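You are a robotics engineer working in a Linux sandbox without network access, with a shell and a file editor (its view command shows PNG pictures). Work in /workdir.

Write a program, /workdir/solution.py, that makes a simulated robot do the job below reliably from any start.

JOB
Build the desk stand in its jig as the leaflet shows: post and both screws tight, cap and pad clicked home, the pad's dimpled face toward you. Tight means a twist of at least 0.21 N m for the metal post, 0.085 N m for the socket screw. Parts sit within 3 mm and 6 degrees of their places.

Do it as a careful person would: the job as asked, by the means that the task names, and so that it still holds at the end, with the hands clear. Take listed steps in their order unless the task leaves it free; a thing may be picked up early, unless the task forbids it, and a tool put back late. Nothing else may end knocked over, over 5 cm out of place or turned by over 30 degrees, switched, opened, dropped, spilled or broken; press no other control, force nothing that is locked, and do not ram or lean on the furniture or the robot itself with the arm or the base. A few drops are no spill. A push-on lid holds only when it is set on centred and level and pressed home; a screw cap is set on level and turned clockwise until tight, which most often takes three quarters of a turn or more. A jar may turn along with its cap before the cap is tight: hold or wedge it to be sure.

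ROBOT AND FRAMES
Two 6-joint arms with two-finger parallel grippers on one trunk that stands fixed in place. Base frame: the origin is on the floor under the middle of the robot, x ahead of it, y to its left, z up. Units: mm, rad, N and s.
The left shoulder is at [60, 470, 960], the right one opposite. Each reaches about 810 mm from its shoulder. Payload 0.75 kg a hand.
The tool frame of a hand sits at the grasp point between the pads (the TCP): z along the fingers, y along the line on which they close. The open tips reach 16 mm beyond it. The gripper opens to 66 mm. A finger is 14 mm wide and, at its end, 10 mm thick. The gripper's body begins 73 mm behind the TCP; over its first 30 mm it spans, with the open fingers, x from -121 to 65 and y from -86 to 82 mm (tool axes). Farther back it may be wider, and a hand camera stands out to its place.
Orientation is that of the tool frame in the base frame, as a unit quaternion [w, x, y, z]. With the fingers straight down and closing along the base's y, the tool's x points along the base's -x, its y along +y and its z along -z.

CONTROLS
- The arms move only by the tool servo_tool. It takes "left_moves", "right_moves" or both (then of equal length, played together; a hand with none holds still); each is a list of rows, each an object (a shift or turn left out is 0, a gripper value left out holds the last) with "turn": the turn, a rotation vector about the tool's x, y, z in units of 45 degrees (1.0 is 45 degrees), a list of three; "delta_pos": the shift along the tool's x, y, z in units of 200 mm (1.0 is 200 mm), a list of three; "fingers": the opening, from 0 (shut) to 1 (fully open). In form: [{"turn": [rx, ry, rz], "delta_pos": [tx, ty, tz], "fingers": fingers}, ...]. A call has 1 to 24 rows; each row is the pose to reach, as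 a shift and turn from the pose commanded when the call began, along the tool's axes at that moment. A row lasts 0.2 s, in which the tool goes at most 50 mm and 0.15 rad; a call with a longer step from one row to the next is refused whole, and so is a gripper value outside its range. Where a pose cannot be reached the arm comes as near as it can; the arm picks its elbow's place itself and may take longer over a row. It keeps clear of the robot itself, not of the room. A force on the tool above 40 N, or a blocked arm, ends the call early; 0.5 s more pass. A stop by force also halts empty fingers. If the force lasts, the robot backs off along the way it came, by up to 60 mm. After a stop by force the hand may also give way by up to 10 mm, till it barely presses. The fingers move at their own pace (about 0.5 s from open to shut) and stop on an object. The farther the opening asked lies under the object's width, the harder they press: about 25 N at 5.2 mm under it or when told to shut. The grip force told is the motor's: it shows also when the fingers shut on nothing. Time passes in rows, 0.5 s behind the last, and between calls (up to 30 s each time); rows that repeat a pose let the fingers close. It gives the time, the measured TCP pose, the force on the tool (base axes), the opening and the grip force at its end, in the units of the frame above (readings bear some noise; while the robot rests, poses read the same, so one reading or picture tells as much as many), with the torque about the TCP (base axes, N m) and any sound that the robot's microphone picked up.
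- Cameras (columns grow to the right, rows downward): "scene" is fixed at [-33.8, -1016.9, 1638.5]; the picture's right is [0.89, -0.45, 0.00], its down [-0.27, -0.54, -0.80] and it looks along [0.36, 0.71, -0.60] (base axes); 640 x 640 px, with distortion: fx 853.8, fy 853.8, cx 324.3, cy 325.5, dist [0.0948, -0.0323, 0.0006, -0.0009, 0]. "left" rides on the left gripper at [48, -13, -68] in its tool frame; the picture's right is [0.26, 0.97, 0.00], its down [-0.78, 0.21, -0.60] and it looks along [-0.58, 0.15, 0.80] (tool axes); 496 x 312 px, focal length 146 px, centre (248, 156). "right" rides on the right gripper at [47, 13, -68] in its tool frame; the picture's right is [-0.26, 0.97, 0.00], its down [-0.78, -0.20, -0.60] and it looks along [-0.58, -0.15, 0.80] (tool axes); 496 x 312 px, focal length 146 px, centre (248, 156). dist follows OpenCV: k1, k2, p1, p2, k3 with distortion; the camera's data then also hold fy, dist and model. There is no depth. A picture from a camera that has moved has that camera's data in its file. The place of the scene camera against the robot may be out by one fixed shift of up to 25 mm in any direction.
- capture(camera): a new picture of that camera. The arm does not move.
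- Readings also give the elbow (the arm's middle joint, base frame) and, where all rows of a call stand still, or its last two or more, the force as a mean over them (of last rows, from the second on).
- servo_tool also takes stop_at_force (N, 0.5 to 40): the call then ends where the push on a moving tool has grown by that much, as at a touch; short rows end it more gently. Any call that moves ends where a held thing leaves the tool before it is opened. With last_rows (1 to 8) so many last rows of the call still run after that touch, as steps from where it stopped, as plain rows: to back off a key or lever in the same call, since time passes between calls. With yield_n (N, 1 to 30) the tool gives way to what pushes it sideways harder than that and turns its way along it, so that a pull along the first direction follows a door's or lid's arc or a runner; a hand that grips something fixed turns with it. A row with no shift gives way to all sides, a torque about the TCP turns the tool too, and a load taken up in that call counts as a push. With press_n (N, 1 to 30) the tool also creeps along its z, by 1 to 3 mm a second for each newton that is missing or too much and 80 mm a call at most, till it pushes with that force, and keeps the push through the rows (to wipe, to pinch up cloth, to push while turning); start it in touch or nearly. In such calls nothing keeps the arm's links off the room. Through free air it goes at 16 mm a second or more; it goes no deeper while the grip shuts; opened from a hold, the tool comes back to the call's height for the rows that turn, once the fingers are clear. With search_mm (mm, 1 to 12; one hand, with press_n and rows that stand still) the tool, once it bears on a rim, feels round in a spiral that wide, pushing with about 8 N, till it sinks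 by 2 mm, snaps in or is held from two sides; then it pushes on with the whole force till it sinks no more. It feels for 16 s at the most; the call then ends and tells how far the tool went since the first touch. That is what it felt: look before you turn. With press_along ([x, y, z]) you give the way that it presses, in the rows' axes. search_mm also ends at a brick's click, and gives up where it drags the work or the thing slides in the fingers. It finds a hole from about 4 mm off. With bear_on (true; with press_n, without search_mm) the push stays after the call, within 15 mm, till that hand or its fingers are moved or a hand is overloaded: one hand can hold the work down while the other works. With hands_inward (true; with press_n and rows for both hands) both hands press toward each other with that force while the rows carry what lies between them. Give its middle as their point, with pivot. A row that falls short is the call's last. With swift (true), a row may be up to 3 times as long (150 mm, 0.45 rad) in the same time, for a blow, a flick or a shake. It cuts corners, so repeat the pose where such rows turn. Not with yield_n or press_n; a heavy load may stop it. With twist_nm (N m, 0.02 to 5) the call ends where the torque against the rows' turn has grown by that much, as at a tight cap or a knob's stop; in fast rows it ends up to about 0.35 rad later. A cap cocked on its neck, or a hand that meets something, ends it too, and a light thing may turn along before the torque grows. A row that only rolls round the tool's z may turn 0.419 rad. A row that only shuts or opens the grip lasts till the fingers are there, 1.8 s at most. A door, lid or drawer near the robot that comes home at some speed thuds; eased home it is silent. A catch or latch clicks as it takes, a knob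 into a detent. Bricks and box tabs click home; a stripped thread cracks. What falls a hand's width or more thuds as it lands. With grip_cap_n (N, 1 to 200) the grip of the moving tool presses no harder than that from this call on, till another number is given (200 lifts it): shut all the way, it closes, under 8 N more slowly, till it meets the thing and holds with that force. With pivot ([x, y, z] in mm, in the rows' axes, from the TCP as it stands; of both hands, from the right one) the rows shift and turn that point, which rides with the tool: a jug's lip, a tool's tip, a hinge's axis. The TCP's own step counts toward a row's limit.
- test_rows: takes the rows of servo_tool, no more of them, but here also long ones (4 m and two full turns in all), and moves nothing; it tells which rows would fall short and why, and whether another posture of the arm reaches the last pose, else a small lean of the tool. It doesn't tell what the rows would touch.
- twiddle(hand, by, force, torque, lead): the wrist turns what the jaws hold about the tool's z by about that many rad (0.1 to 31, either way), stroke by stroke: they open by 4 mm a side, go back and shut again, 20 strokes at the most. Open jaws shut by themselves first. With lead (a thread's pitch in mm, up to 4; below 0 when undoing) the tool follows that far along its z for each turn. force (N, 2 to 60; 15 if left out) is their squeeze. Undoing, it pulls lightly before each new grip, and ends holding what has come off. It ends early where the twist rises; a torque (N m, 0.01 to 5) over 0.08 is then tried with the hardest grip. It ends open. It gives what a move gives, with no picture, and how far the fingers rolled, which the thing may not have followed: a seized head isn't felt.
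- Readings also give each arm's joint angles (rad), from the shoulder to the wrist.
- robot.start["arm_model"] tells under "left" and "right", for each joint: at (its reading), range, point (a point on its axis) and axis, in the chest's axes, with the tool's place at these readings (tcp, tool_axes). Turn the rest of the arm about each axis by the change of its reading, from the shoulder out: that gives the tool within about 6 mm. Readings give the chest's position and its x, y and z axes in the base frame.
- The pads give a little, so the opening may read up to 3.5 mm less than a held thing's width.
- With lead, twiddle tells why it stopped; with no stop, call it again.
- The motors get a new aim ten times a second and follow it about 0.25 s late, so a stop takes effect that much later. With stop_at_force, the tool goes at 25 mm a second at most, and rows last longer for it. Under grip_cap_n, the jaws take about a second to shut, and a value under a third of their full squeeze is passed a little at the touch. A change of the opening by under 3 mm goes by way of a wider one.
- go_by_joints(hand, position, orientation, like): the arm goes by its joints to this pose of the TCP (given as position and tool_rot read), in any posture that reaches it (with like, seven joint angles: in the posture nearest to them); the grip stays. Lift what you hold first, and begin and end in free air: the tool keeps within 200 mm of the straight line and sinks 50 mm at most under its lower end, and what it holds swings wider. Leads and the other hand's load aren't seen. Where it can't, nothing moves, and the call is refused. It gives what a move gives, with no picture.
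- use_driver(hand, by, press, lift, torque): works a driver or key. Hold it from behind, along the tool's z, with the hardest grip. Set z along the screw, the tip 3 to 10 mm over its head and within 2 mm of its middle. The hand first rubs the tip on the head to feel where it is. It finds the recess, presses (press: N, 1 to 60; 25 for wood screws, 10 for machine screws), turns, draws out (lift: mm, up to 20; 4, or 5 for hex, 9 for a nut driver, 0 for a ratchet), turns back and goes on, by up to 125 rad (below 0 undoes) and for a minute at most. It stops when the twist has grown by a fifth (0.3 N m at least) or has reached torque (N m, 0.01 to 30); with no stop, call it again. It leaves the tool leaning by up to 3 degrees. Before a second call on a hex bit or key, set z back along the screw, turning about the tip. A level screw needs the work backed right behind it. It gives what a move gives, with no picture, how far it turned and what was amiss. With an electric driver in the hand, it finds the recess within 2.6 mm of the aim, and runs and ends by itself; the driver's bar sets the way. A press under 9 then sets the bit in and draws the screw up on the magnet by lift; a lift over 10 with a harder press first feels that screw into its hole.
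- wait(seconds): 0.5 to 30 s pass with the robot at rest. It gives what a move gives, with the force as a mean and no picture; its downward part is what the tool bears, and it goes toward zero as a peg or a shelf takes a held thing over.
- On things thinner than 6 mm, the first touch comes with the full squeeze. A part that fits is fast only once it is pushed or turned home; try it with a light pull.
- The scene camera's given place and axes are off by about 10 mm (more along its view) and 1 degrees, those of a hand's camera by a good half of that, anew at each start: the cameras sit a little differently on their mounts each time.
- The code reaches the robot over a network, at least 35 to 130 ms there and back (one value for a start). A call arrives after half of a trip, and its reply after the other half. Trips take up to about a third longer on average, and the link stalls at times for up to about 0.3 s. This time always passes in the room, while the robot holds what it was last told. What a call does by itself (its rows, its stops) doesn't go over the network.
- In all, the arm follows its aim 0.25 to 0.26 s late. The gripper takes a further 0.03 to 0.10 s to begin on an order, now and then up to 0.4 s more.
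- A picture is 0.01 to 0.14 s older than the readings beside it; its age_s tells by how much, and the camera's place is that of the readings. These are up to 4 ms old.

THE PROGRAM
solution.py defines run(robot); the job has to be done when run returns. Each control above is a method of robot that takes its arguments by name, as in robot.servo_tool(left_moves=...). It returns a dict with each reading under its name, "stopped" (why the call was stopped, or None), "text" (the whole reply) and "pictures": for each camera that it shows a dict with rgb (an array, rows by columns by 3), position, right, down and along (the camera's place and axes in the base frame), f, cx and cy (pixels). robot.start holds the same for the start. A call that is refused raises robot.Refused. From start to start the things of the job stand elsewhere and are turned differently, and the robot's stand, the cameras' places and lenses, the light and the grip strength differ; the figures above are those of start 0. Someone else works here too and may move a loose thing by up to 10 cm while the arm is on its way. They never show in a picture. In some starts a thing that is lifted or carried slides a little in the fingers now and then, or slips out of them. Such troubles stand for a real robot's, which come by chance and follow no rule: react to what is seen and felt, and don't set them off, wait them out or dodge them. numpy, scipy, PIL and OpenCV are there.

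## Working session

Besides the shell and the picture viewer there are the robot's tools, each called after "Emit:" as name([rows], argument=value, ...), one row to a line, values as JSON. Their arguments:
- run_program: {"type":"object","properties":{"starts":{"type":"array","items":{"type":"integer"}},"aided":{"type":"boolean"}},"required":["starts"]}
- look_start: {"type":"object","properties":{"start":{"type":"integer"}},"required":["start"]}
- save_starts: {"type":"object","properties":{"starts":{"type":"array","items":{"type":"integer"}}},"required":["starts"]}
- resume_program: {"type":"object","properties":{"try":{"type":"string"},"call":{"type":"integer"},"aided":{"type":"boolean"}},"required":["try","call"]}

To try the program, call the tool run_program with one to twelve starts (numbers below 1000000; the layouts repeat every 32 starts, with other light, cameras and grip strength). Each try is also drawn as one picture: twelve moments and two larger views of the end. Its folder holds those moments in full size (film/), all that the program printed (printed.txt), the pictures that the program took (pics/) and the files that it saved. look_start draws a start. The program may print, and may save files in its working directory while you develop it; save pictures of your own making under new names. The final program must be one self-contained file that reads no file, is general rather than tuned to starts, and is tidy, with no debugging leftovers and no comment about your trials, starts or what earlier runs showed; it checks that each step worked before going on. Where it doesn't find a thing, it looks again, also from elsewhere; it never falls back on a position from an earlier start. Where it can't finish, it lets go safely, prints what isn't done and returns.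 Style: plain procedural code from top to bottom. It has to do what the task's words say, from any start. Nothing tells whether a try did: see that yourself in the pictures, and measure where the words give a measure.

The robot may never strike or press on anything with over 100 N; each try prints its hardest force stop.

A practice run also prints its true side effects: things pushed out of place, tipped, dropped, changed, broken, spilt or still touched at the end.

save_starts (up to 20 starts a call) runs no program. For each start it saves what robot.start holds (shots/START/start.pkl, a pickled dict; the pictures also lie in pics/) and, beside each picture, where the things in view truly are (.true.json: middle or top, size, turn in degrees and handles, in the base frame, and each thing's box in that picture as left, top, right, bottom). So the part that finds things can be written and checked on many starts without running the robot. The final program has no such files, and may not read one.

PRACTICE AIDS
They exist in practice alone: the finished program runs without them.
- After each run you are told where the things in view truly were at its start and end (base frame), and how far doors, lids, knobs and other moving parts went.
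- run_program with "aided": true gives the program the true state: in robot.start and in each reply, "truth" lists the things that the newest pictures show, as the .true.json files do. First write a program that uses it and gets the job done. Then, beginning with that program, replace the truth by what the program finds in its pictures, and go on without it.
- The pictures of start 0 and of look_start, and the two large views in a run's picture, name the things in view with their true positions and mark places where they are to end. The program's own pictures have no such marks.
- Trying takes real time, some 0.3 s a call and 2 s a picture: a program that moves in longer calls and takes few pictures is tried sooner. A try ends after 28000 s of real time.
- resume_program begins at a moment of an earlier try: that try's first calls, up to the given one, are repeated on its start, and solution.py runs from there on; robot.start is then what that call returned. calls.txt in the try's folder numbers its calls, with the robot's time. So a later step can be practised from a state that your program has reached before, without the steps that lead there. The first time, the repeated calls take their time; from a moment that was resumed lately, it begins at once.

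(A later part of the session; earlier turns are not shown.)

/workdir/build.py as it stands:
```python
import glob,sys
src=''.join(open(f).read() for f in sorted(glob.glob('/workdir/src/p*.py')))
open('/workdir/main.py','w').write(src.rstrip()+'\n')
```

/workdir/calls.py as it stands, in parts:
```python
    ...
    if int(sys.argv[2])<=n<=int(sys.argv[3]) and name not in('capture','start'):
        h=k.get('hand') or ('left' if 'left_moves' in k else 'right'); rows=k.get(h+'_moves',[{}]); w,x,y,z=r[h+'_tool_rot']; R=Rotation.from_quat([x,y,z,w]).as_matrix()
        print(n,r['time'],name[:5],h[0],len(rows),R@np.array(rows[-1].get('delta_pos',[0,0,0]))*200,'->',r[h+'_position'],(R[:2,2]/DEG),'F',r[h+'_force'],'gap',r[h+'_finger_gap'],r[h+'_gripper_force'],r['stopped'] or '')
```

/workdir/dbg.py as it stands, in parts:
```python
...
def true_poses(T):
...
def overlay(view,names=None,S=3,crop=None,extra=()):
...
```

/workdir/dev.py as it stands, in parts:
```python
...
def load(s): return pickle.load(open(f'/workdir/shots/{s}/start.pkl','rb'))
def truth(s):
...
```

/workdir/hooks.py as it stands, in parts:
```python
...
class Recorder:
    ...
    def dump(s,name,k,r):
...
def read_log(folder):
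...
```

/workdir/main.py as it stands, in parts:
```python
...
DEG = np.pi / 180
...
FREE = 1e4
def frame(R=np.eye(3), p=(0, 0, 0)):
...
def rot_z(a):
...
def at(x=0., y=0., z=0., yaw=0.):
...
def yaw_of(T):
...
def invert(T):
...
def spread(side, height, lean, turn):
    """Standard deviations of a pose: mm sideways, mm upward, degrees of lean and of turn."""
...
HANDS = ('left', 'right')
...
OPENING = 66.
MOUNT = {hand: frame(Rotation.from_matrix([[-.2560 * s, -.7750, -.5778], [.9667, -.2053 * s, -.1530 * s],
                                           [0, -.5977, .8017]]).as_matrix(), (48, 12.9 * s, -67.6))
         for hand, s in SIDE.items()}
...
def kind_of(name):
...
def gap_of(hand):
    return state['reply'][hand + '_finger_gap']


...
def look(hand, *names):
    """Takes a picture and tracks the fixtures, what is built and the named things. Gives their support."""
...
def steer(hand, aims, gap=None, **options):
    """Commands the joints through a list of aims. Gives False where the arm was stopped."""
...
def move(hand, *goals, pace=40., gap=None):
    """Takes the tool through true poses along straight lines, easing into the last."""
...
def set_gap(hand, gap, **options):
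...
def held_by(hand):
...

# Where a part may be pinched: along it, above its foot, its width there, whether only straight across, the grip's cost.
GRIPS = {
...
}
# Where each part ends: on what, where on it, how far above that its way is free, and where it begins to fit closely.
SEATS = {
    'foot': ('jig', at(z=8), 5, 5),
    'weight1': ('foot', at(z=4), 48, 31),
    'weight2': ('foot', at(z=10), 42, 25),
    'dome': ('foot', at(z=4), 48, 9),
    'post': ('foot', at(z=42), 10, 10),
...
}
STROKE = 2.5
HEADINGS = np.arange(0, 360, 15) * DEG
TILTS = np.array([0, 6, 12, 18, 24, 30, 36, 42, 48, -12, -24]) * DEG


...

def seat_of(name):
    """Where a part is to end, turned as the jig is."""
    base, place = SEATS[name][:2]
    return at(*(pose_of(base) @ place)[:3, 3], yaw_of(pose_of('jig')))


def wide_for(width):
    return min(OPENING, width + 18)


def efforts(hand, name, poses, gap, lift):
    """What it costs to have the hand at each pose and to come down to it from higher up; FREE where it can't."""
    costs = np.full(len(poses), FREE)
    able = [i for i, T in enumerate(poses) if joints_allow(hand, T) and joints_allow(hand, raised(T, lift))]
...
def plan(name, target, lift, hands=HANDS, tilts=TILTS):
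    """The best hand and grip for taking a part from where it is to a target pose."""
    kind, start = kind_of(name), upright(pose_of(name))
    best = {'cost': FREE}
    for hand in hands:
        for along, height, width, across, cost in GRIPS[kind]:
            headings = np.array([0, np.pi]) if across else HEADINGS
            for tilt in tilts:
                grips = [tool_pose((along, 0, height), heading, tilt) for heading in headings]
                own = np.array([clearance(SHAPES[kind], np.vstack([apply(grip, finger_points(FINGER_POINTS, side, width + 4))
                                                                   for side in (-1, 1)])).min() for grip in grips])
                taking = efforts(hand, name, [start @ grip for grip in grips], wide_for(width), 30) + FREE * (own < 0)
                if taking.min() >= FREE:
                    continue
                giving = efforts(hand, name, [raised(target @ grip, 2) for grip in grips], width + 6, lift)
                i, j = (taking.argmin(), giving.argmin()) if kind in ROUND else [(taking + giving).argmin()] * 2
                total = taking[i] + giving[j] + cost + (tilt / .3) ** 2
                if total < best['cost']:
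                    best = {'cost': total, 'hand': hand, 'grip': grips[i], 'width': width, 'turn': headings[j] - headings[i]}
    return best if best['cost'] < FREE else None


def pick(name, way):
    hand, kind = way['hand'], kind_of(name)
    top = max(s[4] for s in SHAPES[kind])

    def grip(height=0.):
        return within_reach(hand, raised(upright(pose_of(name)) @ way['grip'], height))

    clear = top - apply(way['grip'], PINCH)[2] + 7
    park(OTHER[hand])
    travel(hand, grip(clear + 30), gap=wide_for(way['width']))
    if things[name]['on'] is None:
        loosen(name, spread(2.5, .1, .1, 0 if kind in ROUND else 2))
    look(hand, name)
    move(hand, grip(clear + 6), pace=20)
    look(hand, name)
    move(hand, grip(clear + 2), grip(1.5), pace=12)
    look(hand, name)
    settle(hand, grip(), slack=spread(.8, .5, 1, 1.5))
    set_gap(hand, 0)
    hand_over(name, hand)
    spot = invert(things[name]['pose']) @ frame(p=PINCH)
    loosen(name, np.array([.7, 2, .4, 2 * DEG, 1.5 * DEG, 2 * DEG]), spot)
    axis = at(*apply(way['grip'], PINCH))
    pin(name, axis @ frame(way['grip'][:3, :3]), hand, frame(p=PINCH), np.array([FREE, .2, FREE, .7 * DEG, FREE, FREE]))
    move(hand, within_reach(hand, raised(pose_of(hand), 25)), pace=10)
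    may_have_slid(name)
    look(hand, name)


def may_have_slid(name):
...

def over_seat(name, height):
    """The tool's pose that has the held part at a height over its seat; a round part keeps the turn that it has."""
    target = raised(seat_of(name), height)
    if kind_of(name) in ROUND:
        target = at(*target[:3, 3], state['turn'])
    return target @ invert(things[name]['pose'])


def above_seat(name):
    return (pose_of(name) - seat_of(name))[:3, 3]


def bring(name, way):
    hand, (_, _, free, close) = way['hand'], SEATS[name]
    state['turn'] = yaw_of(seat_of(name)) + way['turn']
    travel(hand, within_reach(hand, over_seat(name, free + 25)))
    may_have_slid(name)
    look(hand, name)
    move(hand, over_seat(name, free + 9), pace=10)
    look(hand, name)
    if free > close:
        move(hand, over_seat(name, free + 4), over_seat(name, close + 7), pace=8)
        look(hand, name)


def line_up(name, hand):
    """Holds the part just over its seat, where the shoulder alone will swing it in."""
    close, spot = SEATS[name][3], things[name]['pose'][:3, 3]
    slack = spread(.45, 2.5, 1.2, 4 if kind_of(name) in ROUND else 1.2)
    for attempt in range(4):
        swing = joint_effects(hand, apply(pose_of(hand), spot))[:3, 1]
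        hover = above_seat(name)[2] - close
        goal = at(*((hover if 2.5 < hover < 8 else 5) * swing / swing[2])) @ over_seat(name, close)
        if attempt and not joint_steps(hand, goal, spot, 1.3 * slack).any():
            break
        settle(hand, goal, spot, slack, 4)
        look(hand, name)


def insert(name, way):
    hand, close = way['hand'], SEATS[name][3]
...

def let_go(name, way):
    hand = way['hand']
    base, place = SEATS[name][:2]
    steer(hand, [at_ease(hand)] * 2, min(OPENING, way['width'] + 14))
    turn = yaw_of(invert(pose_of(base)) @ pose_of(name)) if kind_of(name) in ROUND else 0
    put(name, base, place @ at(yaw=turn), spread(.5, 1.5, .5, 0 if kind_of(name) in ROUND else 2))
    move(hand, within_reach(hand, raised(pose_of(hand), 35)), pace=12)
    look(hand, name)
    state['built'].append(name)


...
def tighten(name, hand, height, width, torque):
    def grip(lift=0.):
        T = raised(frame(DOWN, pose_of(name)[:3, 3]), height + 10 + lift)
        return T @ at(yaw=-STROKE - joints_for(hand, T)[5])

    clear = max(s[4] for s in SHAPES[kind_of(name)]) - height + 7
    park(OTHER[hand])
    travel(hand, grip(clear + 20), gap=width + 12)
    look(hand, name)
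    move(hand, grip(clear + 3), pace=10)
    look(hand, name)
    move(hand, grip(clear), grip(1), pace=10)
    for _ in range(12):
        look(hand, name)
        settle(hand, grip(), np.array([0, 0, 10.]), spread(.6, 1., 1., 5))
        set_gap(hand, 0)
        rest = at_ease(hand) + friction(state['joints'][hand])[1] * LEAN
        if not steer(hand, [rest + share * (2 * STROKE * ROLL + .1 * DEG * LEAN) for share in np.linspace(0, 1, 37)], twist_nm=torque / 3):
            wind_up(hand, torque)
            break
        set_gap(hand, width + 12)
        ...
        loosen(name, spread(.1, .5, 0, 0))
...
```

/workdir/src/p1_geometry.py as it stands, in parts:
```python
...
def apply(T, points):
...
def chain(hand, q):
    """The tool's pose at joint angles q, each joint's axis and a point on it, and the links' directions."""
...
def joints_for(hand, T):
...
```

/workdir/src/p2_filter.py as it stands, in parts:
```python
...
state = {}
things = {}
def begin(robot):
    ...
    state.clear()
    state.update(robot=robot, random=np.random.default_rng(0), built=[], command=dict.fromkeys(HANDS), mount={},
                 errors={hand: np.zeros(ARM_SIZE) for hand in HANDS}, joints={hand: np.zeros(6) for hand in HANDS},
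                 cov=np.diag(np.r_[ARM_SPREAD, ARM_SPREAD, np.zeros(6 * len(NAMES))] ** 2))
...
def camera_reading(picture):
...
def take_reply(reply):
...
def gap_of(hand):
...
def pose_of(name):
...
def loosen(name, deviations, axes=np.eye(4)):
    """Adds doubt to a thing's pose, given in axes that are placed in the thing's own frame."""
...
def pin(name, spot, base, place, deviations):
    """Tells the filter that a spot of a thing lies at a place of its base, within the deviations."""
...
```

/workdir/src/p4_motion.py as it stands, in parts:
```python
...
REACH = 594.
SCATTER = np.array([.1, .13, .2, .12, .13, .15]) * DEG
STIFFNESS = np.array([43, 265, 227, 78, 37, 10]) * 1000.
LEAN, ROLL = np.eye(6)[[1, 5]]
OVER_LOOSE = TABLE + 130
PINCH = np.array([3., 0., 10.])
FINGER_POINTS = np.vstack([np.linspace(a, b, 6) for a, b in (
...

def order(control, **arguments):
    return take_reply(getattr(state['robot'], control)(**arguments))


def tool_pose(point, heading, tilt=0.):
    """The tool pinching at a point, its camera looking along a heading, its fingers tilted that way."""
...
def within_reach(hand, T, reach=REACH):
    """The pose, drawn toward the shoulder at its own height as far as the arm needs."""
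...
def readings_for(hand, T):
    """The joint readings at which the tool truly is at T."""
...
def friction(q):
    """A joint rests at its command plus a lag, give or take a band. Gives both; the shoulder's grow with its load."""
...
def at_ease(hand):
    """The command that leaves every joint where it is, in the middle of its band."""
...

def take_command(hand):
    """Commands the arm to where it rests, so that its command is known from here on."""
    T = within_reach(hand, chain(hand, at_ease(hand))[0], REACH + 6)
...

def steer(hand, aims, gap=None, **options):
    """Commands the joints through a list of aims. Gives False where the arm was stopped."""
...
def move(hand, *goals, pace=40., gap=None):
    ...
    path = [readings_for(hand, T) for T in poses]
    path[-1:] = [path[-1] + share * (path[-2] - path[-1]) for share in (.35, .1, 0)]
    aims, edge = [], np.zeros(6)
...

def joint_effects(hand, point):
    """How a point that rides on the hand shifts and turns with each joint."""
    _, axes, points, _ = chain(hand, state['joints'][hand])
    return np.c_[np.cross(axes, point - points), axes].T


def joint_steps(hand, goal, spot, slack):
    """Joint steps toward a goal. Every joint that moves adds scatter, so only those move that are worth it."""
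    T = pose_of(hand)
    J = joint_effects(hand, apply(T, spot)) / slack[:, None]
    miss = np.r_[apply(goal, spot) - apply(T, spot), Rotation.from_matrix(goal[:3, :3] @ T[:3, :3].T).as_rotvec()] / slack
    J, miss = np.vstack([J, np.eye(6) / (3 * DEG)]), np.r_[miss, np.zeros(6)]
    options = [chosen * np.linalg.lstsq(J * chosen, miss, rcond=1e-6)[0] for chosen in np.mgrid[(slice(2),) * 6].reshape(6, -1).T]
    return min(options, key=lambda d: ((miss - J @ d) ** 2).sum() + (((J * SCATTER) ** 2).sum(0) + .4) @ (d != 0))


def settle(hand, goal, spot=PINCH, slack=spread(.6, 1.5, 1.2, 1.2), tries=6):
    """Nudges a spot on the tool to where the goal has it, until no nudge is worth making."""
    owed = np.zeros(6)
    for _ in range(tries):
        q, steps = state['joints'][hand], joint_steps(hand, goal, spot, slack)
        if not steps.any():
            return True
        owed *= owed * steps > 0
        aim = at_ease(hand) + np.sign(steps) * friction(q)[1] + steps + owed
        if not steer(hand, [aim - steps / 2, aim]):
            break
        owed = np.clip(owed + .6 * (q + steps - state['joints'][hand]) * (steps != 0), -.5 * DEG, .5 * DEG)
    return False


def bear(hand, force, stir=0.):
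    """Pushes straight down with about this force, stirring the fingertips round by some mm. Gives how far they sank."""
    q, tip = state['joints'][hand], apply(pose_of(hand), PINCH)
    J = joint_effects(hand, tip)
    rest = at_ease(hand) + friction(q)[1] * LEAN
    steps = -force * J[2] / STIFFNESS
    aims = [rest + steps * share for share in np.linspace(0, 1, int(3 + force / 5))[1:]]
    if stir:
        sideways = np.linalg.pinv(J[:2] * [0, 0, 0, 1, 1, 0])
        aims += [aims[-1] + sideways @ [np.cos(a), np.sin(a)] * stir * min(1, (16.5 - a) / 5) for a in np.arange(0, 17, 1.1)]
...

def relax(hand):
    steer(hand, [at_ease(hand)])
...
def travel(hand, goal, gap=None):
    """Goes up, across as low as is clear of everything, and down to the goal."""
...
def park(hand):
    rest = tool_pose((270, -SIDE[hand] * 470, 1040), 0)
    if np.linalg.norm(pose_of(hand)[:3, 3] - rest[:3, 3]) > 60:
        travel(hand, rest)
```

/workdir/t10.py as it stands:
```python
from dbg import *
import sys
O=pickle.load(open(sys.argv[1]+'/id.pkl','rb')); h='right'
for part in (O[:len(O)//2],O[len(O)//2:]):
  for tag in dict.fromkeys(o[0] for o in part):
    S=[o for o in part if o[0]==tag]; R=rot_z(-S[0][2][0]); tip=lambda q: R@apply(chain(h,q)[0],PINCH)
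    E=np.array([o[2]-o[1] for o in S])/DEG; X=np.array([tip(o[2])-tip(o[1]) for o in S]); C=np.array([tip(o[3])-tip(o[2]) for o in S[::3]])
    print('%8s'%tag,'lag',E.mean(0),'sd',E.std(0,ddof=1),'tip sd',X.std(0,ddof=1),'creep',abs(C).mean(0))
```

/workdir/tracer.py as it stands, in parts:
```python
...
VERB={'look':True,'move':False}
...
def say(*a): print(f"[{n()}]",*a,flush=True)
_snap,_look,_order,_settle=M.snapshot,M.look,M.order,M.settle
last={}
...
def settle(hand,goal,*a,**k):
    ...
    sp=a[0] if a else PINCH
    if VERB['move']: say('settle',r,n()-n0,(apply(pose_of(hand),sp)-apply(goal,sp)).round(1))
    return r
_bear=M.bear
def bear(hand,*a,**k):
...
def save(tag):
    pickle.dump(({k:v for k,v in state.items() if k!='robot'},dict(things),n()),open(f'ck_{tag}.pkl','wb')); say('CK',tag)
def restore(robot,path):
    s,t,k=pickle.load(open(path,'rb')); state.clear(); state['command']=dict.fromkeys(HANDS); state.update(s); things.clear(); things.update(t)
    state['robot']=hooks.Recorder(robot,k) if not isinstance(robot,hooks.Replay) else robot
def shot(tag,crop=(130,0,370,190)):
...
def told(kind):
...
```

Emit:
run_program(starts=[6])

```text
start 6: the program ran to its end; ended at 351 s after 329 calls; force stops 0; side effects: none; picture: runs/022_start6/film.png
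truly, at the start (base frame, mm): foot plate middle [386.0, 150.0, 776.0], turned 108.0 degrees; steel weight middle [515.0, 225.0, 769.0], turned -90.0 degrees; steel weight middle [515.0, 130.0, 769.0], turned -90.0 degrees; base dome middle [396.0, 295.0, 766.0], turned -10.0 degrees; grip sleeve middle [634.0, 235.0, 790.0], turned 101.0 degrees; arm collar middle [385.0, -343.0, 765.0], turned 3.0 degrees; swivel arm middle [403.0, -501.0, 766.0], turned 9.0 degrees; pad holder middle [535.0, -287.0, 766.0], turned 94.0 degrees; nylon washer middle [545.0, 58.0, 767.0], turned -88.0 degrees; brass cup washer middle [547.0, -28.0, 769.0], turned -88.0 degrees; nylon washer middle [546.0, 15.0, 767.0], turned -88.0 degrees; brass cup washer middle [548.0, -71.0, 769.0], turned -88.0 degrees; metal post middle [641.0, 171.0, 805.0], turned -132.0 degrees; post cap middle [336.0, -417.0, 757.0], turned 24.0 degrees; sample charging pad middle [601.0, -436.0, 820.0], turned -85.0 degrees; socket screw middle [533.0, -233.0, 759.0], turned 78.0 degrees
truly, at the end (base frame, mm): foot plate middle [386.0, 150.0, 776.0], turned 108.0 degrees; steel weight middle [515.0, 225.0, 769.0], turned -90.0 degrees; steel weight middle [515.0, 130.0, 769.0], turned -90.0 degrees; base dome middle [396.0, 295.0, 766.0], turned -10.0 degrees; grip sleeve middle [634.0, 235.0, 790.0], turned 101.0 degrees; arm collar middle [385.0, -343.0, 765.0], turned 3.0 degrees; swivel arm middle [403.0, -501.0, 766.0], turned 9.0 degrees; pad holder middle [535.0, -287.0, 766.0], turned 94.0 degrees; nylon washer middle [545.0, 58.0, 767.0], turned -88.0 degrees; brass cup washer middle [547.0, -28.0, 769.0], turned -88.0 degrees; nylon washer middle [546.0, 15.0, 767.0], turned -88.0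 degrees; brass cup washer middle [548.0, -71.0, 769.0], turned -88.0 degrees; metal post middle [641.0, 171.0, 805.0], turned -132.0 degrees; post cap middle [336.0, -417.0, 757.0], turned 24.0 degrees; sample charging pad middle [601.0, -436.0, 820.0], turned -85.0 degrees; socket screw middle [533.0, -233.0, 759.0], turned 78.0 degrees
```

```bash
cd /workdir; python t10.py runs/022_start6
```

```text
   J all lag [0.   0.26 0.17 0.06 0.2  0.19] sd [0.04 0.12 0.22 0.09 0.25 0.19] tip sd [0.15 0.22 0.17] creep [0.15 0.11 1.6 ]
  J all2 lag [ 0.18  0.34  0.04 -0.25 -0.22 -0.17] sd [0.06 0.13 0.21 0.14 0.2  0.14] tip sd [0.24 0.21 0.17] creep [0.54 0.16 0.67]
   J w+1 lag [ 0.02  0.69  0.4   0.03  0.4  -0.12] sd [0.02 0.05 0.04 0.13 0.19 0.05] tip sd [0.59 0.57 0.46] creep [0.21 0.16 0.16]
   J w-1 lag [ 0.02  0.79  0.42 -0.16 -0.3  -0.08] sd [0.01 0.03 0.03 0.08 0.18 0.07] tip sd [0.58 0.25 0.27] creep [0.37 0.06 0.11]
 J w+2.5 lag [ 0.    0.84  0.45  0.14  0.24 -0.06] sd [0.02 0.02 0.04 0.11 0.24 0.07] tip sd [0.76 0.53 0.27] creep [0.64 0.77 0.12]
 J w-2.5 lag [ 0.    0.86  0.44 -0.31 -0.3  -0.  ] sd [0.02 0.02 0.04 0.12 0.27 0.05] tip sd [0.9  0.46 0.16] creep [0.07 0.15 0.04]
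   S w+1 lag [ 0.01  0.85  0.69  0.04  0.1  -0.06] sd [0.07 0.03 0.13 0.14 0.09 0.15] tip sd [0.53 0.57 0.5 ] creep [0.08 0.04 0.08]
 S w-2.5 lag [-0.03  0.83  0.53 -0.21 -0.16 -0.08] sd [0.03 0.02 0.17 0.1  0.23 0.05] tip sd [0.4  0.47 0.87] creep [0.48 0.18 0.2 ]
   S all lag [-0.07  0.51  0.02  0.1   0.18 -0.01] sd [0.12 0.42 0.57 0.12 0.37 0.18] tip sd [1.82 1.04 2.58] creep [0.25 0.09 0.76]
   J all lag [ 0.05  0.22  0.12  0.17  0.24 -0.  ] sd [0.05 0.1  0.18 0.16 0.21 0.12] tip sd [0.28 0.31 0.32] creep [0.29 0.56 0.94]
  J all2 lag [ 0.05  0.22  0.05 -0.14 -0.08 -0.34] sd [0.04 0.07 0.1  0.12 0.13 0.14] tip sd [0.33 0.24 0.13] creep [0.56 0.1  1.52]
   J w+1 lag [ 0.06  0.44  0.4   0.2   0.46 -0.02] sd [0.03 0.08 0.02 0.2  0.18 0.19] tip sd [0.59 0.54 0.86] creep [0.23 0.15 0.03]
   J w-1 lag [ 0.02  0.6   0.43 -0.25 -0.15  0.11] sd [0.01 0.04 0.03 0.17 0.21 0.11] tip sd [0.63 0.42 0.46] creep [0.64 0.36 0.38]
 J w+2.5 lag [ 0.02  0.66  0.43  0.18  0.42 -0.04] sd [0.02 0.02 0.04 0.18 0.14 0.17] tip sd [0.46 0.49 0.3 ] creep [0.27 0.37 0.04]
 J w-2.5 lag [ 0.01  0.72  0.4  -0.33 -0.16  0.05] sd [0.02 0.02 0.02 0.31 0.17 0.29] tip sd [0.58 0.79 0.34] creep [0.76 0.53 0.4 ]
   S w+1 lag [-0.02  0.77  0.35  0.16  0.39 -0.17] sd [0.06 0.04 0.06 0.33 0.22 0.26] tip sd [0.47 0.75 0.27] creep [0.08 0.03 0.13]
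 S w-2.5 lag [ 0.02  0.79  0.45 -0.16 -0.08 -0.06] sd [0.07 0.02 0.13 0.14 0.27 0.17] tip sd [0.9  0.64 0.65] creep [0.13 0.04 0.16]
   S all lag [0.11 0.16 0.11 0.15 0.34 0.  ] sd [0.21 0.29 0.45 0.26 0.26 0.37] tip sd [1.65 1.26 1.43] creep [0.24 0.12 0.56]
```

```bash
cd /workdir
python - <<'E'
from dev import *
import collections
names=collections.Counter()
for s in range(32):
    T=truth(s); d={t['name']:t for t in T}
    names.update(d.keys())
    j=[t for t in T if 'jig' in t['name']]; p=d.get('sample charging pad')
    print(s,[(t['centre'],t['yaw']) for t in j][:1],p and (p['centre'][:2],p['yaw']),[(t['centre'][:2],t['yaw']) for t in T if 'board' in t['name']][:1],[t['centre'][:2] for t in T if 'screw' in t['name']])
print(names)
E
```

```text
0 [] ([585.0, -443.0], -91.0) [] [[596.0, 127.0]]
1 [] ([550.0, -345.0], -90.0) [] [[524.0, -226.0], [266.0, 40.0]]
2 [] ([523.0, -266.0], -91.0) [] [[345.0, 21.0]]
3 [] ([551.0, -434.0], -89.0) [] [[566.0, 106.0]]
4 [] ([542.0, -437.0], -87.0) [] [[350.0, -9.0]]
5 [] ([515.0, -427.0], -79.0) [] [[607.0, 134.0]]
6 [] ([601.0, -436.0], -85.0) [] [[533.0, -233.0]]
7 [] ([579.0, -420.0], -87.0) [] [[472.0, -4.0]]
8 [] ([538.0, -367.0], -91.0) [] [[327.0, -5.0]]
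9 [] ([524.0, -402.0], -93.0) [] []
10 [] ([587.0, -409.0], -93.0) [([559.0, -46.0], -97.0)] []
11 [] ([638.0, -430.0], -92.0) [] [[619.0, -153.0]]
12 [] ([544.0, -403.0], -91.0) [] [[405.0, -109.0]]
13 [] ([577.0, -486.0], -94.0) [] [[354.0, -427.0]]
14 [] ([600.0, -395.0], -90.0) [] [[618.0, 27.0]]
15 [] ([593.0, -354.0], -91.0) [] [[363.0, -234.0]]
16 [] ([550.0, -345.0], -90.0) [] [[583.0, 225.0]]
17 [] ([541.0, -454.0], -95.0) [] [[299.0, 59.0]]
18 [] ([592.0, -398.0], -86.0) [] [[398.0, -116.0]]
19 [] ([550.0, -445.0], -90.0) [] [[332.0, -90.0]]
20 [] ([532.0, -419.0], -87.0) [] [[567.0, -227.0]]
21 [] ([559.0, -329.0], -83.0) [] [[361.0, 62.0]]
22 [] ([592.0, -397.0], -93.0) [] [[498.0, -110.0]]
23 [] ([550.0, -295.0], -90.0) [] [[307.0, -178.0]]
24 [] ([610.0, -438.0], -89.0) [] [[319.0, -162.0]]
25 [] ([521.0, -401.0], -75.0) [] [[390.0, -203.0]]
26 [] ([587.0, -392.0], -86.0) [] [[526.0, -249.0]]
27 [] ([528.0, -464.0], -89.0) [] [[411.0, -331.0]]
28 [] ([538.0, -399.0], -100.0) [] [[560.0, -245.0], [340.0, -60.0]]
29 [] ([495.0, -353.0], -124.0) [] [[514.0, 121.0]]
30 [] ([598.0, -393.0], -91.0) [] [[481.0, 23.0]]
31 [] ([548.0, -355.0], -93.0) [] [[382.0, -60.0]]
Counter({'foot plate': 32, 'steel weight': 32, 'base dome': 32, 'grip sleeve': 32, 'arm collar': 32, 'swivel arm': 32, 'nylon washer': 32, 'brass cup washer': 32, 'metal post': 32, 'post cap': 32, 'sample charging pad': 32, 'pad holder': 31, 'socket screw': 30, 'hex key': 1, 'fastener board': 1})
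```

```bash
cd /workdir; cat t3.py; cat runs/008_start0/solution.py; ls pics | head; python - <<'E'
import json
d=json.load(open('/workdir/shots/0/pics/000_scene.true.json')); print({k:v for k,v in d.items() if k!='things'})
from dev import *
for s in range(32):
    for t in truth(s):
        if t['name']=='hex key': print(t)
E
```

```text
from t2 import *
def find_jig(V):
    best=(0,None,None)
    for v in (V[2],V[3],V[13],V[14]):
        v['camera']=recall(v); box=(230,620,-400,220)
        m,T=sightings('jig',functools.cache(lambda h:plan_view([v],h,box,5)),box,ACROSS[::2],count=1)[0]
        best=max(best,(m,T,v),key=lambda b:b[0])
    put('jig',None,best[1],spread(20,.1,.1,5))
    for v in sorted(V,key=lambda v:np.linalg.norm(recall(v)[:2,3]-recall(best[2])[:2,3])):
        recall(v); f=track(v,'jig',.35)
def plans(V,box,blur):
    for v in V: v['camera']=recall(v)
    return functools.cache(lambda h:plan_view(V,h,box,blur))
if __name__=='__main__':
  for s in map(int,sys.argv[1:]):
    V=survey_views(s); t=time.time(); find_jig(V); TP=true_poses(truth(s)); print(s,'jig',pose_of('jig')[:2,3],round(yaw_of(pose_of('jig'))/DEG),round(time.time()-t,1),end=' ')
    P=plans(V,BENCH,2.5)
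    for k in ('tray','board','rack'):
        c=sightings(k,P,BENCH,ACROSS,count=6); m,T=c[0]; put(k,None,T,spread(4,.1,.1,2)); print(k,T[:2,3],round(yaw_of(T)/DEG),'%.2f'%m,'%.2f'%max([a for a,b in c if np.linalg.norm(b[:2,3]-T[:2,3])>25]+[0]),end=' ')
    for v in V:
        recall(v)
        for k in things: track(v,k,.35)
    print(round(time.time()-t,1)); P=plans(V,BENCH,2)
    o=[]
    put('pad','rack',at(0,0,9),spread(1.5,.3,1,1.5))
    for i in (0,1):
        put('weight%d'%(i+1),'tray',at(-47.5+95*i,0,16),spread(.6,.2,.1,0)); put('nylon%d'%(i+1),'board',at(BOARD_POSTS[i],0,16),spread(.4,.2,.1,0)); put('cup%d'%(i+1),'board',at(BOARD_POSTS[i+2],0,16),spread(.5,.2,.1,0))
    for k in ('dome','foot','sleeve','post','collar','cap','arm','holder'):
        c=sightings(k,P,BENCH,[0] if k in ROUND else ANY_WAY,count=5); m,T=c[0]; tr=[p for kk,p,_ in TP if kk==k]
        put(k,None,T,spread(3,.1,.1,0 if k in ROUND else 6))
        o.append(k+' %d/%d'%(100*m,100*max([a for a,b in c if np.linalg.norm(b[:2,3]-T[:2,3])>15]+[0]))+(' (%d,%d)'%(np.linalg.norm(T[:2,3]-tr[0][:2,3]),0 if k in ROUND else wrap(yaw_of(T)-yaw_of(tr[0]))/DEG) if tr else ''))
    print('   ',' '.join(o),round(time.time()-t,1))
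    for v in V:
        recall(v)
        for k in things: track(v,k,.3)
    P=plans(V,BENCH,1.6)
    c=sorted(sightings('screw',P,BENCH,[0],count=4)+sightings('screw',P,BENCH,[0],758,count=3),key=lambda c:-c[0])
    print('    screws',[(int(100*m),*map(int,T[:3,3])) for m,T in c[:5]],[p[:2,3] for k,p,_ in TP if k=='screw'],round(time.time()-t,1))
    tn=P(759)[1]; im=(255*np.dstack([tn[...,1],tn[...,0]*.6,tn[...,2]])).astype(np.uint8)[::-1,::-1]
    cv2.imwrite(f'v/tone{s}.png',im[...,::-1])
import sys,os; os.environ['OPENBLAS_NUM_THREADS']='1'; sys.path.insert(0,'/workdir')
from main import *
import hooks
def run(robot):
    begin(hooks.Recorder(robot))
    park('left')
    for hand in ('right','left'):
        s=-SIDE[hand]
        L={'right':[(340,-430,0,0),(340,-240,-20,0),(340,-120,30,0),(340,0,0,0),(440,-10,35,15),(440,-130,-10,15),(440,-280,20,15),(440,-450,-20,15),(550,-450,0,30),(540,-280,-15,30),(520,-130,20,30)],
           'left':[(340,340,0,0),(340,190,20,0),(340,60,-30,0),(340,-30,0,0),(440,0,-35,15),(440,130,10,15),(440,320,-10,15),(550,330,0,30),(540,180,15,30),(520,50,-20,30)]}[hand]
        for x,y,h,t in L:
            r=move(hand,within_reach(hand,tool_pose((x,y,975),h*DEG,t*DEG)))
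            if r['stopped']: print(hand,x,y,r['stopped'])
            robot=state['robot']; robot.capture(camera=hand)
        park(hand)
{'time_s': 0.0}
{'name': 'hex key', 'centre': [463.0, -381.0, 770.0], 'size': [95.0, 36.0, 5.0], 'yaw': -93.0, 'tilt': 0, 'foot_top_z': [768.0, 773.0], 'handles': [[448.0, -371.0, 770.0]], 'box': [190, 118, 223, 134]}
```

View /workdir/start0/pics/000_scene.png

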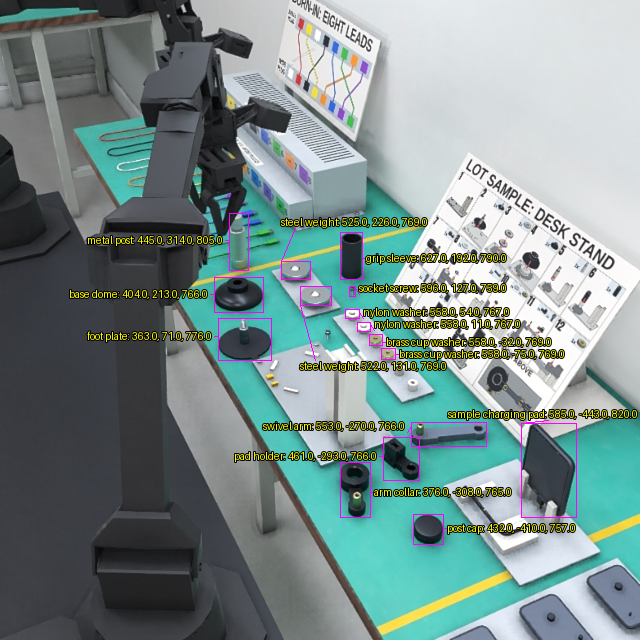

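```bash
cd /workdir; python - <<'E'
s=open('src/p4_motion.py').read()
s=s.replace("""SCATTER = np.array([.1, .13, .2, .12, .13, .15]) * DEG
STIFFNESS = np.array([43, 265, 227, 78, 37, 10]) * 1000.
LEAN, ROLL = np.eye(6)[[1, 5]]
""","""LEAN, ROLL = np.eye(6)[[1, 5]]
RUN_UP = np.array([.55, -.6, -.8, 0, 0, 1.2]) * DEG
""")
a=s.index('def take_command'); b=s.index('def steer')
s=s[:a]+'''def swing(hand, aim):
    """Commands the joints to an aim that is close by. The arm is still settling when this returns."""
    T = within_reach(hand, chain(hand, aim)[0], REACH + 6)
    state['command'][hand] = T
    return state['robot'].go_by_joints(hand=hand, position=T[:3, 3].tolist(), like=list(state['reply'][hand + '_joint angles']),
                                       orientation=np.roll(Rotation.from_matrix(T[:3, :3]).as_quat(), 1).tolist())


def rest(*replies):
    """Lets the arm come to rest after some swings."""
    for reply in replies:
        state['sounds'] += reply.get('heard') or []
    order('wait', seconds=.6)


'''+s[b:]
s=s.replace("        take_command(hand)\n","        swing(hand, at_ease(hand))\n")
s=s.replace("for share in (.35, .1, 0)]","for share in (.35, .1, 0, 0, 0)]")
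a=s.index('def joint_effects'); b=s.index('def relax')
s=s[:a]+'''def joint_effects(hand, point):
    """How a point that rides on the hand shifts and turns with each joint."""
    _, axes, points, _ = chain(hand, state['joints'][hand])
    return np.c_[np.cross(axes, point - points), axes].T


def miss_of(hand, goal, spot):
    return apply(goal, spot) - apply(pose_of(hand), spot)


def settle(hand, goal, spot=PINCH, side=.3, height=1., tries=5):
    """Brings a spot on the tool to where the goal has it.

    Single joints stick and jump, but the same short run-up of all joints ends alike each time.
    So the run-up is repeated, its aim trimmed by the last miss.
    """
    J = joint_effects(hand, apply(pose_of(hand), spot))
    away = RUN_UP.copy()
    away[3:5] = np.clip(-np.linalg.lstsq(J[:2, 3:5], J[:2] @ RUN_UP, rcond=.01)[0], -3 * DEG, 3 * DEG)
    for attempt in range(tries):
        q = readings_for(hand, at(*state['trim'][hand]) @ goal)
        lag, band = friction(q)
        edge = np.sign(away) * band
        rest(swing(hand, q - lag + away + edge), swing(hand, q - lag - edge))
        miss = miss_of(hand, goal, spot)
        state['trim'][hand] = np.clip(state['trim'][hand] + miss * (.9 if attempt == 0 or abs(miss).max() > 1 else .55), -12, 12)
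        if np.hypot(*miss[:2]) < side and abs(miss[2]) < height:
            return True
    return False


def sink(hand, depth):
    """Lowers the shoulder's command by some mm; where the hand is held up, each mm presses with about 0.8 N. Gives the way gone."""
    tip = apply(pose_of(hand), PINCH)
    shoulder = joints_for(hand, state['command'][hand])[1] - depth / joint_effects(hand, tip)[2, 1]
    rest(swing(hand, at_ease(hand) * (1 - LEAN) + shoulder * LEAN))
    return tip[2] - apply(pose_of(hand), PINCH)[2]


def glide(hand, goal):
    """Goes on to a pose a little farther down, where a part that is held fits closely."""
    q = readings_for(hand, at(*state['trim'][hand]) @ goal)
    lag, band = friction(q)
    rest(swing(hand, q - lag + band * np.clip(4 * (q - state['joints'][hand]) / DEG + 2 * LEAN, -1, 1)))


'''+s[b:]
s=s.replace("""def order(control, **arguments):
    return take_reply(getattr(state['robot'], control)(**arguments))
""","""def order(control, **arguments):
    reply = getattr(state['robot'], control)(**arguments)
    state['sounds'] += reply.get('heard') or []
    return take_reply(reply)
""")
s=s.replace("    rest = tool_pose((270, -SIDE[hand] * 470, 1040), 0)\n    if np.linalg.norm(pose_of(hand)[:3, 3] - rest[:3, 3]) > 60:\n        travel(hand, rest)","    place = tool_pose((270, -SIDE[hand] * 470, 1040), 0)\n    if np.linalg.norm(pose_of(hand)[:3, 3] - place[:3, 3]) > 60:\n        travel(hand, place)")
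open('src/p4_motion.py','w').write(s)
s=open('src/p2_filter.py').read()
s=s.replace("mount={},","mount={},\n                 sounds=[], trim={hand: np.zeros(3) for hand in HANDS},")
open('src/p2_filter.py','w').write(s)
E
python - <<'E'
import hooks
for f in ('018','019'):
  for n,name,k,r in hooks.read_log('/workdir/runs/%s_start0'%f):
    if 'heard' in r: print(n,repr(r['heard']))
E
```

```text
515 'snap'
529 'pop'
530 'snap'
583 'thud'
648 'thud'
654 'thud'
```

```bash
cd /workdir; python - <<'E'
s=open('src/p4_motion.py').read()
s=s.replace("""    reply = getattr(state['robot'], control)(**arguments)
    state['sounds'] += reply.get('heard') or []
    return take_reply(reply)
""","""    reply = getattr(state['robot'], control)(**arguments)
    state['sounds'] += reply.get('heard') or ''
    return reply if control == 'go_by_joints' else take_reply(reply)
""")
a=s.index('def swing'); b=s.index('def steer')
s=s[:a]+'''def swing(hand, *aims):
    """Commands the joints to aims that are close by, and lets them come to rest."""
    for aim in aims:
        T = within_reach(hand, chain(hand, aim)[0], REACH + 6)
        order('go_by_joints', hand=hand, position=T[:3, 3].tolist(), like=list(state['reply'][hand + '_joint angles']),
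              orientation=np.roll(Rotation.from_matrix(T[:3, :3]).as_quat(), 1).tolist())
        state['command'][hand] = T
    order('wait', seconds=.6)


'''+s[b:]
s=s.replace("rest(swing(hand, q - lag + away + edge), swing(hand, q - lag - edge))","swing(hand, q - lag + away + edge, q - lag - edge)")
s=s.replace("rest(swing(hand, at_ease(hand) * (1 - LEAN) + shoulder * LEAN))","swing(hand, at_ease(hand) * (1 - LEAN) + shoulder * LEAN)")
s=s.replace("rest(swing(hand, q - lag + band * np.clip(4 * (q - state['joints'][hand]) / DEG + 2 * LEAN, -1, 1)))","swing(hand, q - lag + band * np.clip(4 * (q - state['joints'][hand]) / DEG + 2 * LEAN, -1, 1))")
open('src/p4_motion.py','w').write(s)
s=open('src/p2_filter.py').read().replace("sounds=[]","sounds=''")
open('src/p2_filter.py','w').write(s)

s=open('src/p6_handling.py').read()
a=s.index('# Where a part may be pinched'); b=s.index('# Where each part ends')
s=s[:a]+'''# Where a part may be pinched: along it, the fingertips' height on it, its width there, whether only straight across, the cost.
GRIPS = {
    'foot': [(0, 16, 15.6, False, 0)],
    'weight': [(0, 0, 56, False, 0)],
    'dome': [(0, 25, 39, False, 0)],
    'post': [(0, 63, 32, False, 0), (0, 91, 21.2, False, 1)],
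    'sleeve': [(0, 59, 40, False, 0)],
    'collar': [(0, 3, 42, False, 0)],
    'cap': [(0, 2, 39.2, False, 0)],
    'nylon': [(0, -3, 24, False, 0)],
    'arm': [(35, 2, 17.5, True, 0), (0, 2, 24, False, 3)],
    'cup': [(0, -.5, 22, False, 0)],
    'screw': [(0, 12, 9.6, False, 0)],
    'holder': [(34, 13, 17.5, True, 0), (0, 2, 24, False, 2)],
    'pad': [(0, 98, 8, True, 0)],
}
'''+s[b:]
a=s.index('def seat_of'); b=s.index('def wide_for')
s=s[:a]+'''def seat_of(name):
    """Where a part is to end, turned as the jig is."""
    base, place = SEATS[name][:2]
    T = pose_of(base) @ place
    return T @ at(yaw=yaw_of(pose_of('jig')) - yaw_of(T))


def grip_at(along, tips, heading, tilt):
    """The tool's pose on a part, with the fingertips at a height."""
    return tool_pose((along, 0, tips + 6.8 * np.cos(tilt) + 4.3 * abs(np.sin(tilt))), heading, tilt)


'''+s[b:]
s=s.replace("grips = [tool_pose((along, 0, height), heading, tilt) for heading in headings]","grips = [grip_at(along, height, heading, tilt) for heading in headings]")
s=s.replace("""                i, j = (taking.argmin()""","""                eyes = np.array([(grip @ MOUNT[hand])[:3, 3] for grip in grips])
                giving += (np.arctan2(np.hypot(eyes[:, 0], eyes[:, 1]), eyes[:, 2]) / .7) ** 2
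                i, j = (taking.argmin()""").replace("+ (tilt / .3) ** 2","+ (tilt / .5) ** 2")
s=s.replace("""    move(hand, grip(clear + 2), grip(1.5), pace=12)
    look(hand, name)
    settle(hand, grip(), slack=spread(.8, .5, 1, 1.5))
""","""    move(hand, grip(clear + 2), grip(3), pace=12)
    look(hand, name)
    settle(hand, grip(), side=.6, height=.7)
""")
a=s.index('def over_seat'); b=s.index('def let_go')
s=s[:a]+'''def over_seat(name, height):
    """The tool's pose that has the held part at a height over its seat; a round part keeps the turn that it has."""
    return seat_of(name) @ at(z=height, yaw=state['turn']) @ invert(things[name]['pose'])


def above_seat(name):
    seat = seat_of(name)
    return rot_z(yaw_of(seat)) @ apply(invert(seat), pose_of(name)[:3, 3])


def bring(name, way):
    hand, (_, _, free, close) = way['hand'], SEATS[name]
    state['turn'] = way['turn']
    travel(hand, within_reach(hand, over_seat(name, free + 25)))
    may_have_slid(name)
    look(hand, name)
    move(hand, over_seat(name, free + 9), pace=10)
    look(hand, name)
    if free > close:
        move(hand, over_seat(name, free + 4), over_seat(name, close + 7), pace=8)
        look(hand, name)


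def line_up(name, hand, shift):
    """Holds the part just over its seat, where the shoulder alone will swing it in."""
    spot = things[name]['pose'][:3, 3]

    def goal():
        down = joint_effects(hand, apply(pose_of(hand), spot))[:3, 1]
        hover = np.clip(above_seat(name)[2] - SEATS[name][3], HOVER - 1, HOVER + 1)
        return at(*(hover * down / down[2] + shift)) @ over_seat(name, SEATS[name][3])

    for _ in range(3):
        settle(hand, goal(), spot)
        look(hand, name)
        miss = miss_of(hand, goal(), spot)
        if np.hypot(*miss[:2]) < .45 and abs(miss[2]) < 1:
            break


def enter(name, hand):
    """Pecks lightly round the seat until the part goes in."""
    base, place, _, close = SEATS[name]
    for shift in PECKS:
        line_up(name, hand, shift)
        held_up = 0
        while held_up < 2 and above_seat(name)[2] > close - 3:
            step = max(2., above_seat(name)[2] - close + 1)
            held_up += step - sink(hand, step)
        if above_seat(name)[2] > close - 3:
            may_have_slid(name)
            look(hand, name)
        if above_seat(name)[2] < close - 2.5:
            return True
        pin(name, np.eye(4), base, place @ at(z=close), np.array([FREE, FREE, .5, FREE, FREE, FREE]))
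    return False


def lower(name, hand):
    while above_seat(name)[2] > 1:
        height = above_seat(name)[2]
        glide(hand, over_seat(name, max(height - 9, -2)))
        if height - above_seat(name)[2] < 1.5:
            break
    may_have_slid(name)
    look(hand, name)


'''+s[b:]
s=s.replace("STROKE = 2.5\n","STROKE = 2.5\nHOVER = 3.\nPECKS = [np.array([r * np.cos(a), r * np.sin(a), 0]) for r, a in [(0, 0)] * 2 + [(.7 + .08 * k, 2.4 * k) for k in range(12)]]\n")
s=s.replace("    steer(hand, [at_ease(hand)] * 2, min(OPENING, way['width'] + 14))\n","    set_gap(hand, min(OPENING, way['width'] + 14))\n")
s=s.replace("spread(.6, 1., 1., 5))",".5)")
open('src/p6_handling.py','w').write(s)
s=open('tracer.py').read()
s=s.replace("state.update(s); things.clear()","state.update(s); patch(); things.clear()")
s=s.replace("def restore","""def patch():
    if 'mount' not in state:
        st=pickle.load(open('/workdir/shots/0/start.pkl','rb')); state['mount']={}
        for hand in HANDS:
            tool = camera_reading(st['pictures'][hand]) @ invert(MOUNT[hand])
            state['mount'][hand] = frame(p=-apply(invert(tool), np.array(st[hand + '_position']))) @ MOUNT[hand]
    state.setdefault('sounds',''); state.setdefault('trim',{h:np.zeros(3) for h in HANDS})
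def restore""")
a=s.index('_bear=M.bear'); b=s.index('M.snapshot,M.look')
s=s[:a]+'''def where(hand):
    x=held_by(hand)
    return above_seat(x).round(1) if x in SEATS and SEATS[x][0] in things else pose_of(hand)[:3,3].round(1)
_sink,_glide=M.sink,M.glide
def sink(hand,d):
    r=_sink(hand,d); say('sink %.1f: %.1f'%(d,r),where(hand)); return r
def glide(hand,g):
    _glide(hand,g); say('glide',where(hand))
M.sink,M.glide=sink,glide
'''+s[b:]
s=s.replace("say('settle',r,n()-n0,","say('settle',(n()-n0)//3,")
open('tracer.py','w').write(s)
E
python build.py
cat > solution.py <<'E'
import sys,os; os.environ['OPENBLAS_NUM_THREADS']='1'; sys.path.insert(0,'/workdir')
import main as M, hooks, pickle
import tracer as tr
from main import *
say=tr.say
def run(robot):
    tr.restore(robot,'/workdir/runs/018_start0/ck_cap.pkl'); tr.VERB['move']=True
    for w in ('weight1','weight2'): things.pop(w); state['built'].remove(w)
    for name in ('nylon1','arm','cup1'):
        way=plan(name,seat_of(name),SEATS[name][2]+10)
        if way is None: say('no plan',name); break
        h=way['hand']
        say(name,h,'cost %.1f'%way['cost'],'tilt',round(np.arccos(-way['grip'][2,2])/DEG))
        pick(name,way); say('gap',gap_of(h),pose_of(name)[:3,3].round(1),tr.told(kind_of(name)))
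        loosen('collar',spread(.2,.2,.7,2))
        bring(name,way); state['way']=way; tr.shot(name); tr.save(name+'_hover')
        ok=enter(name,h); tr.shot(name); say(ok,tr.told(kind_of(name)))
        if not ok: break
        if kind_of(name) not in('nylon','cup'): lower(name,h)
        let_go(name,way); tr.shot(name); say('end',pose_of(name)[:3,3].round(1),tr.told(kind_of(name)),tr.told('collar')); tr.save(name)
E
```

```text
(no output)
```

Emit:
resume_program(try="018_start0", call=532, aided=true)

```text
start 0: the program crashed; ended at 735 s after 0 calls; force stops 0; side effects: none; picture: runs/023_start0/film.png
truly, at the start (base frame, mm): foot plate middle [363.0, 71.0, 776.0], turned 0.0 degrees; steel weight middle [525.0, 226.0, 769.0], turned -91.0 degrees; steel weight middle [522.0, 131.0, 769.0], turned -91.0 degrees; base dome middle [404.0, 213.0, 766.0], turned 24.0 degrees; grip sleeve middle [627.0, 192.0, 790.0], turned 33.0 degrees; arm collar middle [376.0, -308.0, 765.0], turned -114.0 degrees; swivel arm middle [553.0, -270.0, 766.0], turned 162.0 degrees; pad holder middle [461.0, -293.0, 766.0], turned 103.0 degrees; nylon washer middle [558.0, 54.0, 767.0], turned -90.0 degrees; brass cup washer middle [558.0, -32.0, 769.0], turned -90.0 degrees; nylon washer middle [558.0, 11.0, 767.0], turned -90.0 degrees; brass cup washer middle [558.0, -75.0, 769.0], turned -90.0 degrees; metal post middle [445.0, 314.0, 805.0], turned 137.0 degrees; post cap middle [432.0, -410.0, 757.0], turned -170.0 degrees; sample charging pad middle [585.0, -443.0, 820.0], turned -91.0 degrees; socket screw middle [596.0, 127.0, 759.0], turned -139.0 degrees
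truly, at the end (base frame, mm): foot plate middle [409.0, -45.0, 784.0], turned -90.0 degrees; base dome middle [416.0, -45.0, 778.0], turned -142.0 degrees; grip sleeve middle [415.0, -45.0, 835.0], turned 7.0 degrees; arm collar middle [416.0, -66.0, 892.0], turned -90.0 degrees; swivel arm middle [553.0, -270.0, 766.0], turned 162.0 degrees; pad holder middle [461.0, -293.0, 766.0], turned 103.0 degrees; nylon washer middle [558.0, 54.0, 767.0], turned -90.0 degrees; brass cup washer middle [558.0, -32.0, 769.0], turned -90.0 degrees; nylon washer middle [558.0, 11.0, 767.0], turned -90.0 degrees; brass cup washer middle [558.0, -75.0, 769.0], turned -90.0 degrees; post cap middle [415.0, -45.0, 906.0], turned -122.0 degrees; sample charging pad middle [585.0, -443.0, 820.0], turned -91.0 degrees; socket screw middle [596.0, 127.0, 759.0], turned -139.0 degrees; socket screw middle [497.0, 27.0, 759.0], turned -169.0 degrees; fastener board middle [558.0, -51.0, 761.0], turned -90.0 degrees; weight board middle [522.0, 179.0, 761.0], turned -92.0 degrees
Traceback (most recent call last):
  File "solution.py", line 3, in <module>
    import tracer as tr
  File "/workdir/tracer.py", line 71, in <module>
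    _bear=M.bear
          ^^^^^^
AttributeError: module 'main' has no attribute 'bear'
```

```bash
cd /workdir; cat > tracer.py <<'E'
"""dev only: tracing and checkpoints"""
import os,pickle,cv2,numpy as np,main as M,hooks,dbg
from main import *
np.set_printoptions(suppress=True,precision=2,linewidth=220)
VERB={'look':True,'move':True}
def n(): return state['robot'].n
def say(*a): print(f"[{n()}]",*a,flush=True)
def f1(v): return '('+' '.join('%.1f'%x for x in v)+')'
last={}
def where(hand):
    x=held_by(hand)
    return f1(above_seat(x)) if x in SEATS and SEATS[x][0] in things and np.linalg.norm(above_seat(x)[:2])<20 else ''
def wrap_fn(name):
    def deco(f):
        if hasattr(M,name):
            g=getattr(M,name); setattr(M,name,lambda *a,**k: f(g,*a,**k))
    return deco
@wrap_fn('snapshot')
def _(g,hand):
    last['view']=g(hand); return last['view']
@wrap_fn('look')
def _(g,hand,*names,**k):
    s=g(hand,*names,**k)
    if VERB['look']:
        t=' '.join(f"{a}:{b:.2f}" for a,b in s.items() if b is not None and (a in names or b<.25))
        x=held_by(hand)
        if x: T=things[x]['pose']; t+=f" in{f1(T[:3,3])} ax{f1(T[:2,2]/DEG)} {where(hand)}"
        say('look',hand[0],t)
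    return s
@wrap_fn('order')
def _(g,control,**k):
    r=g(control,**k)
    if r['stopped'] or r.get('heard'):
        h=k.get('hand') or ('left' if 'left_moves' in k else 'right')
        say(control,r['stopped'] or '',r.get('heard') or '','F',r[h+'_force'],'gap',r[h+'_finger_gap'],where(h))
    return r
@wrap_fn('settle')
def _(g,hand,goal,spot=PINCH,*a,**k):
    n0=n(); r=g(hand,goal,spot,*a,**k)
    if VERB['move']: say('settle',(n()-n0)//3,f1(-miss_of(hand,goal,spot)),'trim',f1(state['trim'][hand]))
    return r
@wrap_fn('sink')
def _(g,hand,d):
    r=g(hand,d); say('sink %.1f: %.1f'%(d,r),where(hand)); return r
@wrap_fn('glide')
def _(g,hand,*a):
    g(hand,*a); say('glide',where(hand))
@wrap_fn('wind_up')
def _(g,*a):
    r=g(*a); say('wind',np.round(r,2)); return r
def save(tag):
    pickle.dump(({k:v for k,v in state.items() if k!='robot'},dict(things),n()),open(f'ck_{tag}.pkl','wb')); say('CK',tag)
def patch():
    if 'mount' not in state:
        st=pickle.load(open('/workdir/shots/0/start.pkl','rb')); state['mount']={}
        for hand in HANDS:
            tool = camera_reading(st['pictures'][hand]) @ invert(MOUNT[hand])
            state['mount'][hand] = frame(p=-apply(invert(tool), np.array(st[hand + '_position']))) @ MOUNT[hand]
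    state.setdefault('sounds',''); state.setdefault('trim',{h:np.zeros(3) for h in HANDS})
def restore(robot,path):
    s,t,k=pickle.load(open(path,'rb')); state.clear(); state['command']=dict.fromkeys(HANDS); state.update(s); patch(); things.clear(); things.update(t)
    state['robot']=hooks.Recorder(robot,k) if not isinstance(robot,hooks.Replay) else robot
def shot(tag,crop=(130,0,370,190)):
    cv2.imwrite(f'o_{n():03d}_{tag}.png',dbg.overlay(last['view'],crop=crop,S=3)[...,::-1])
def told(kind):
    return [(P[:3,3].round().astype(int).tolist(),round(yaw_of(P)/DEG),t) for k,P,t in dbg.true_poses(state['robot'].truth or []) if k==kind]
E
python - <<'E'
s=open('/workdir/solution.py').read().replace("from main import *\n","").replace("import tracer as tr\n","import tracer as tr\nfrom main import *\n")
open('/workdir/solution.py','w').write(s)
E
python -c "import solution"; python -m pyflakes main.py 2>&1 | head
```

```text
python3.13: No module named pyflakes
```

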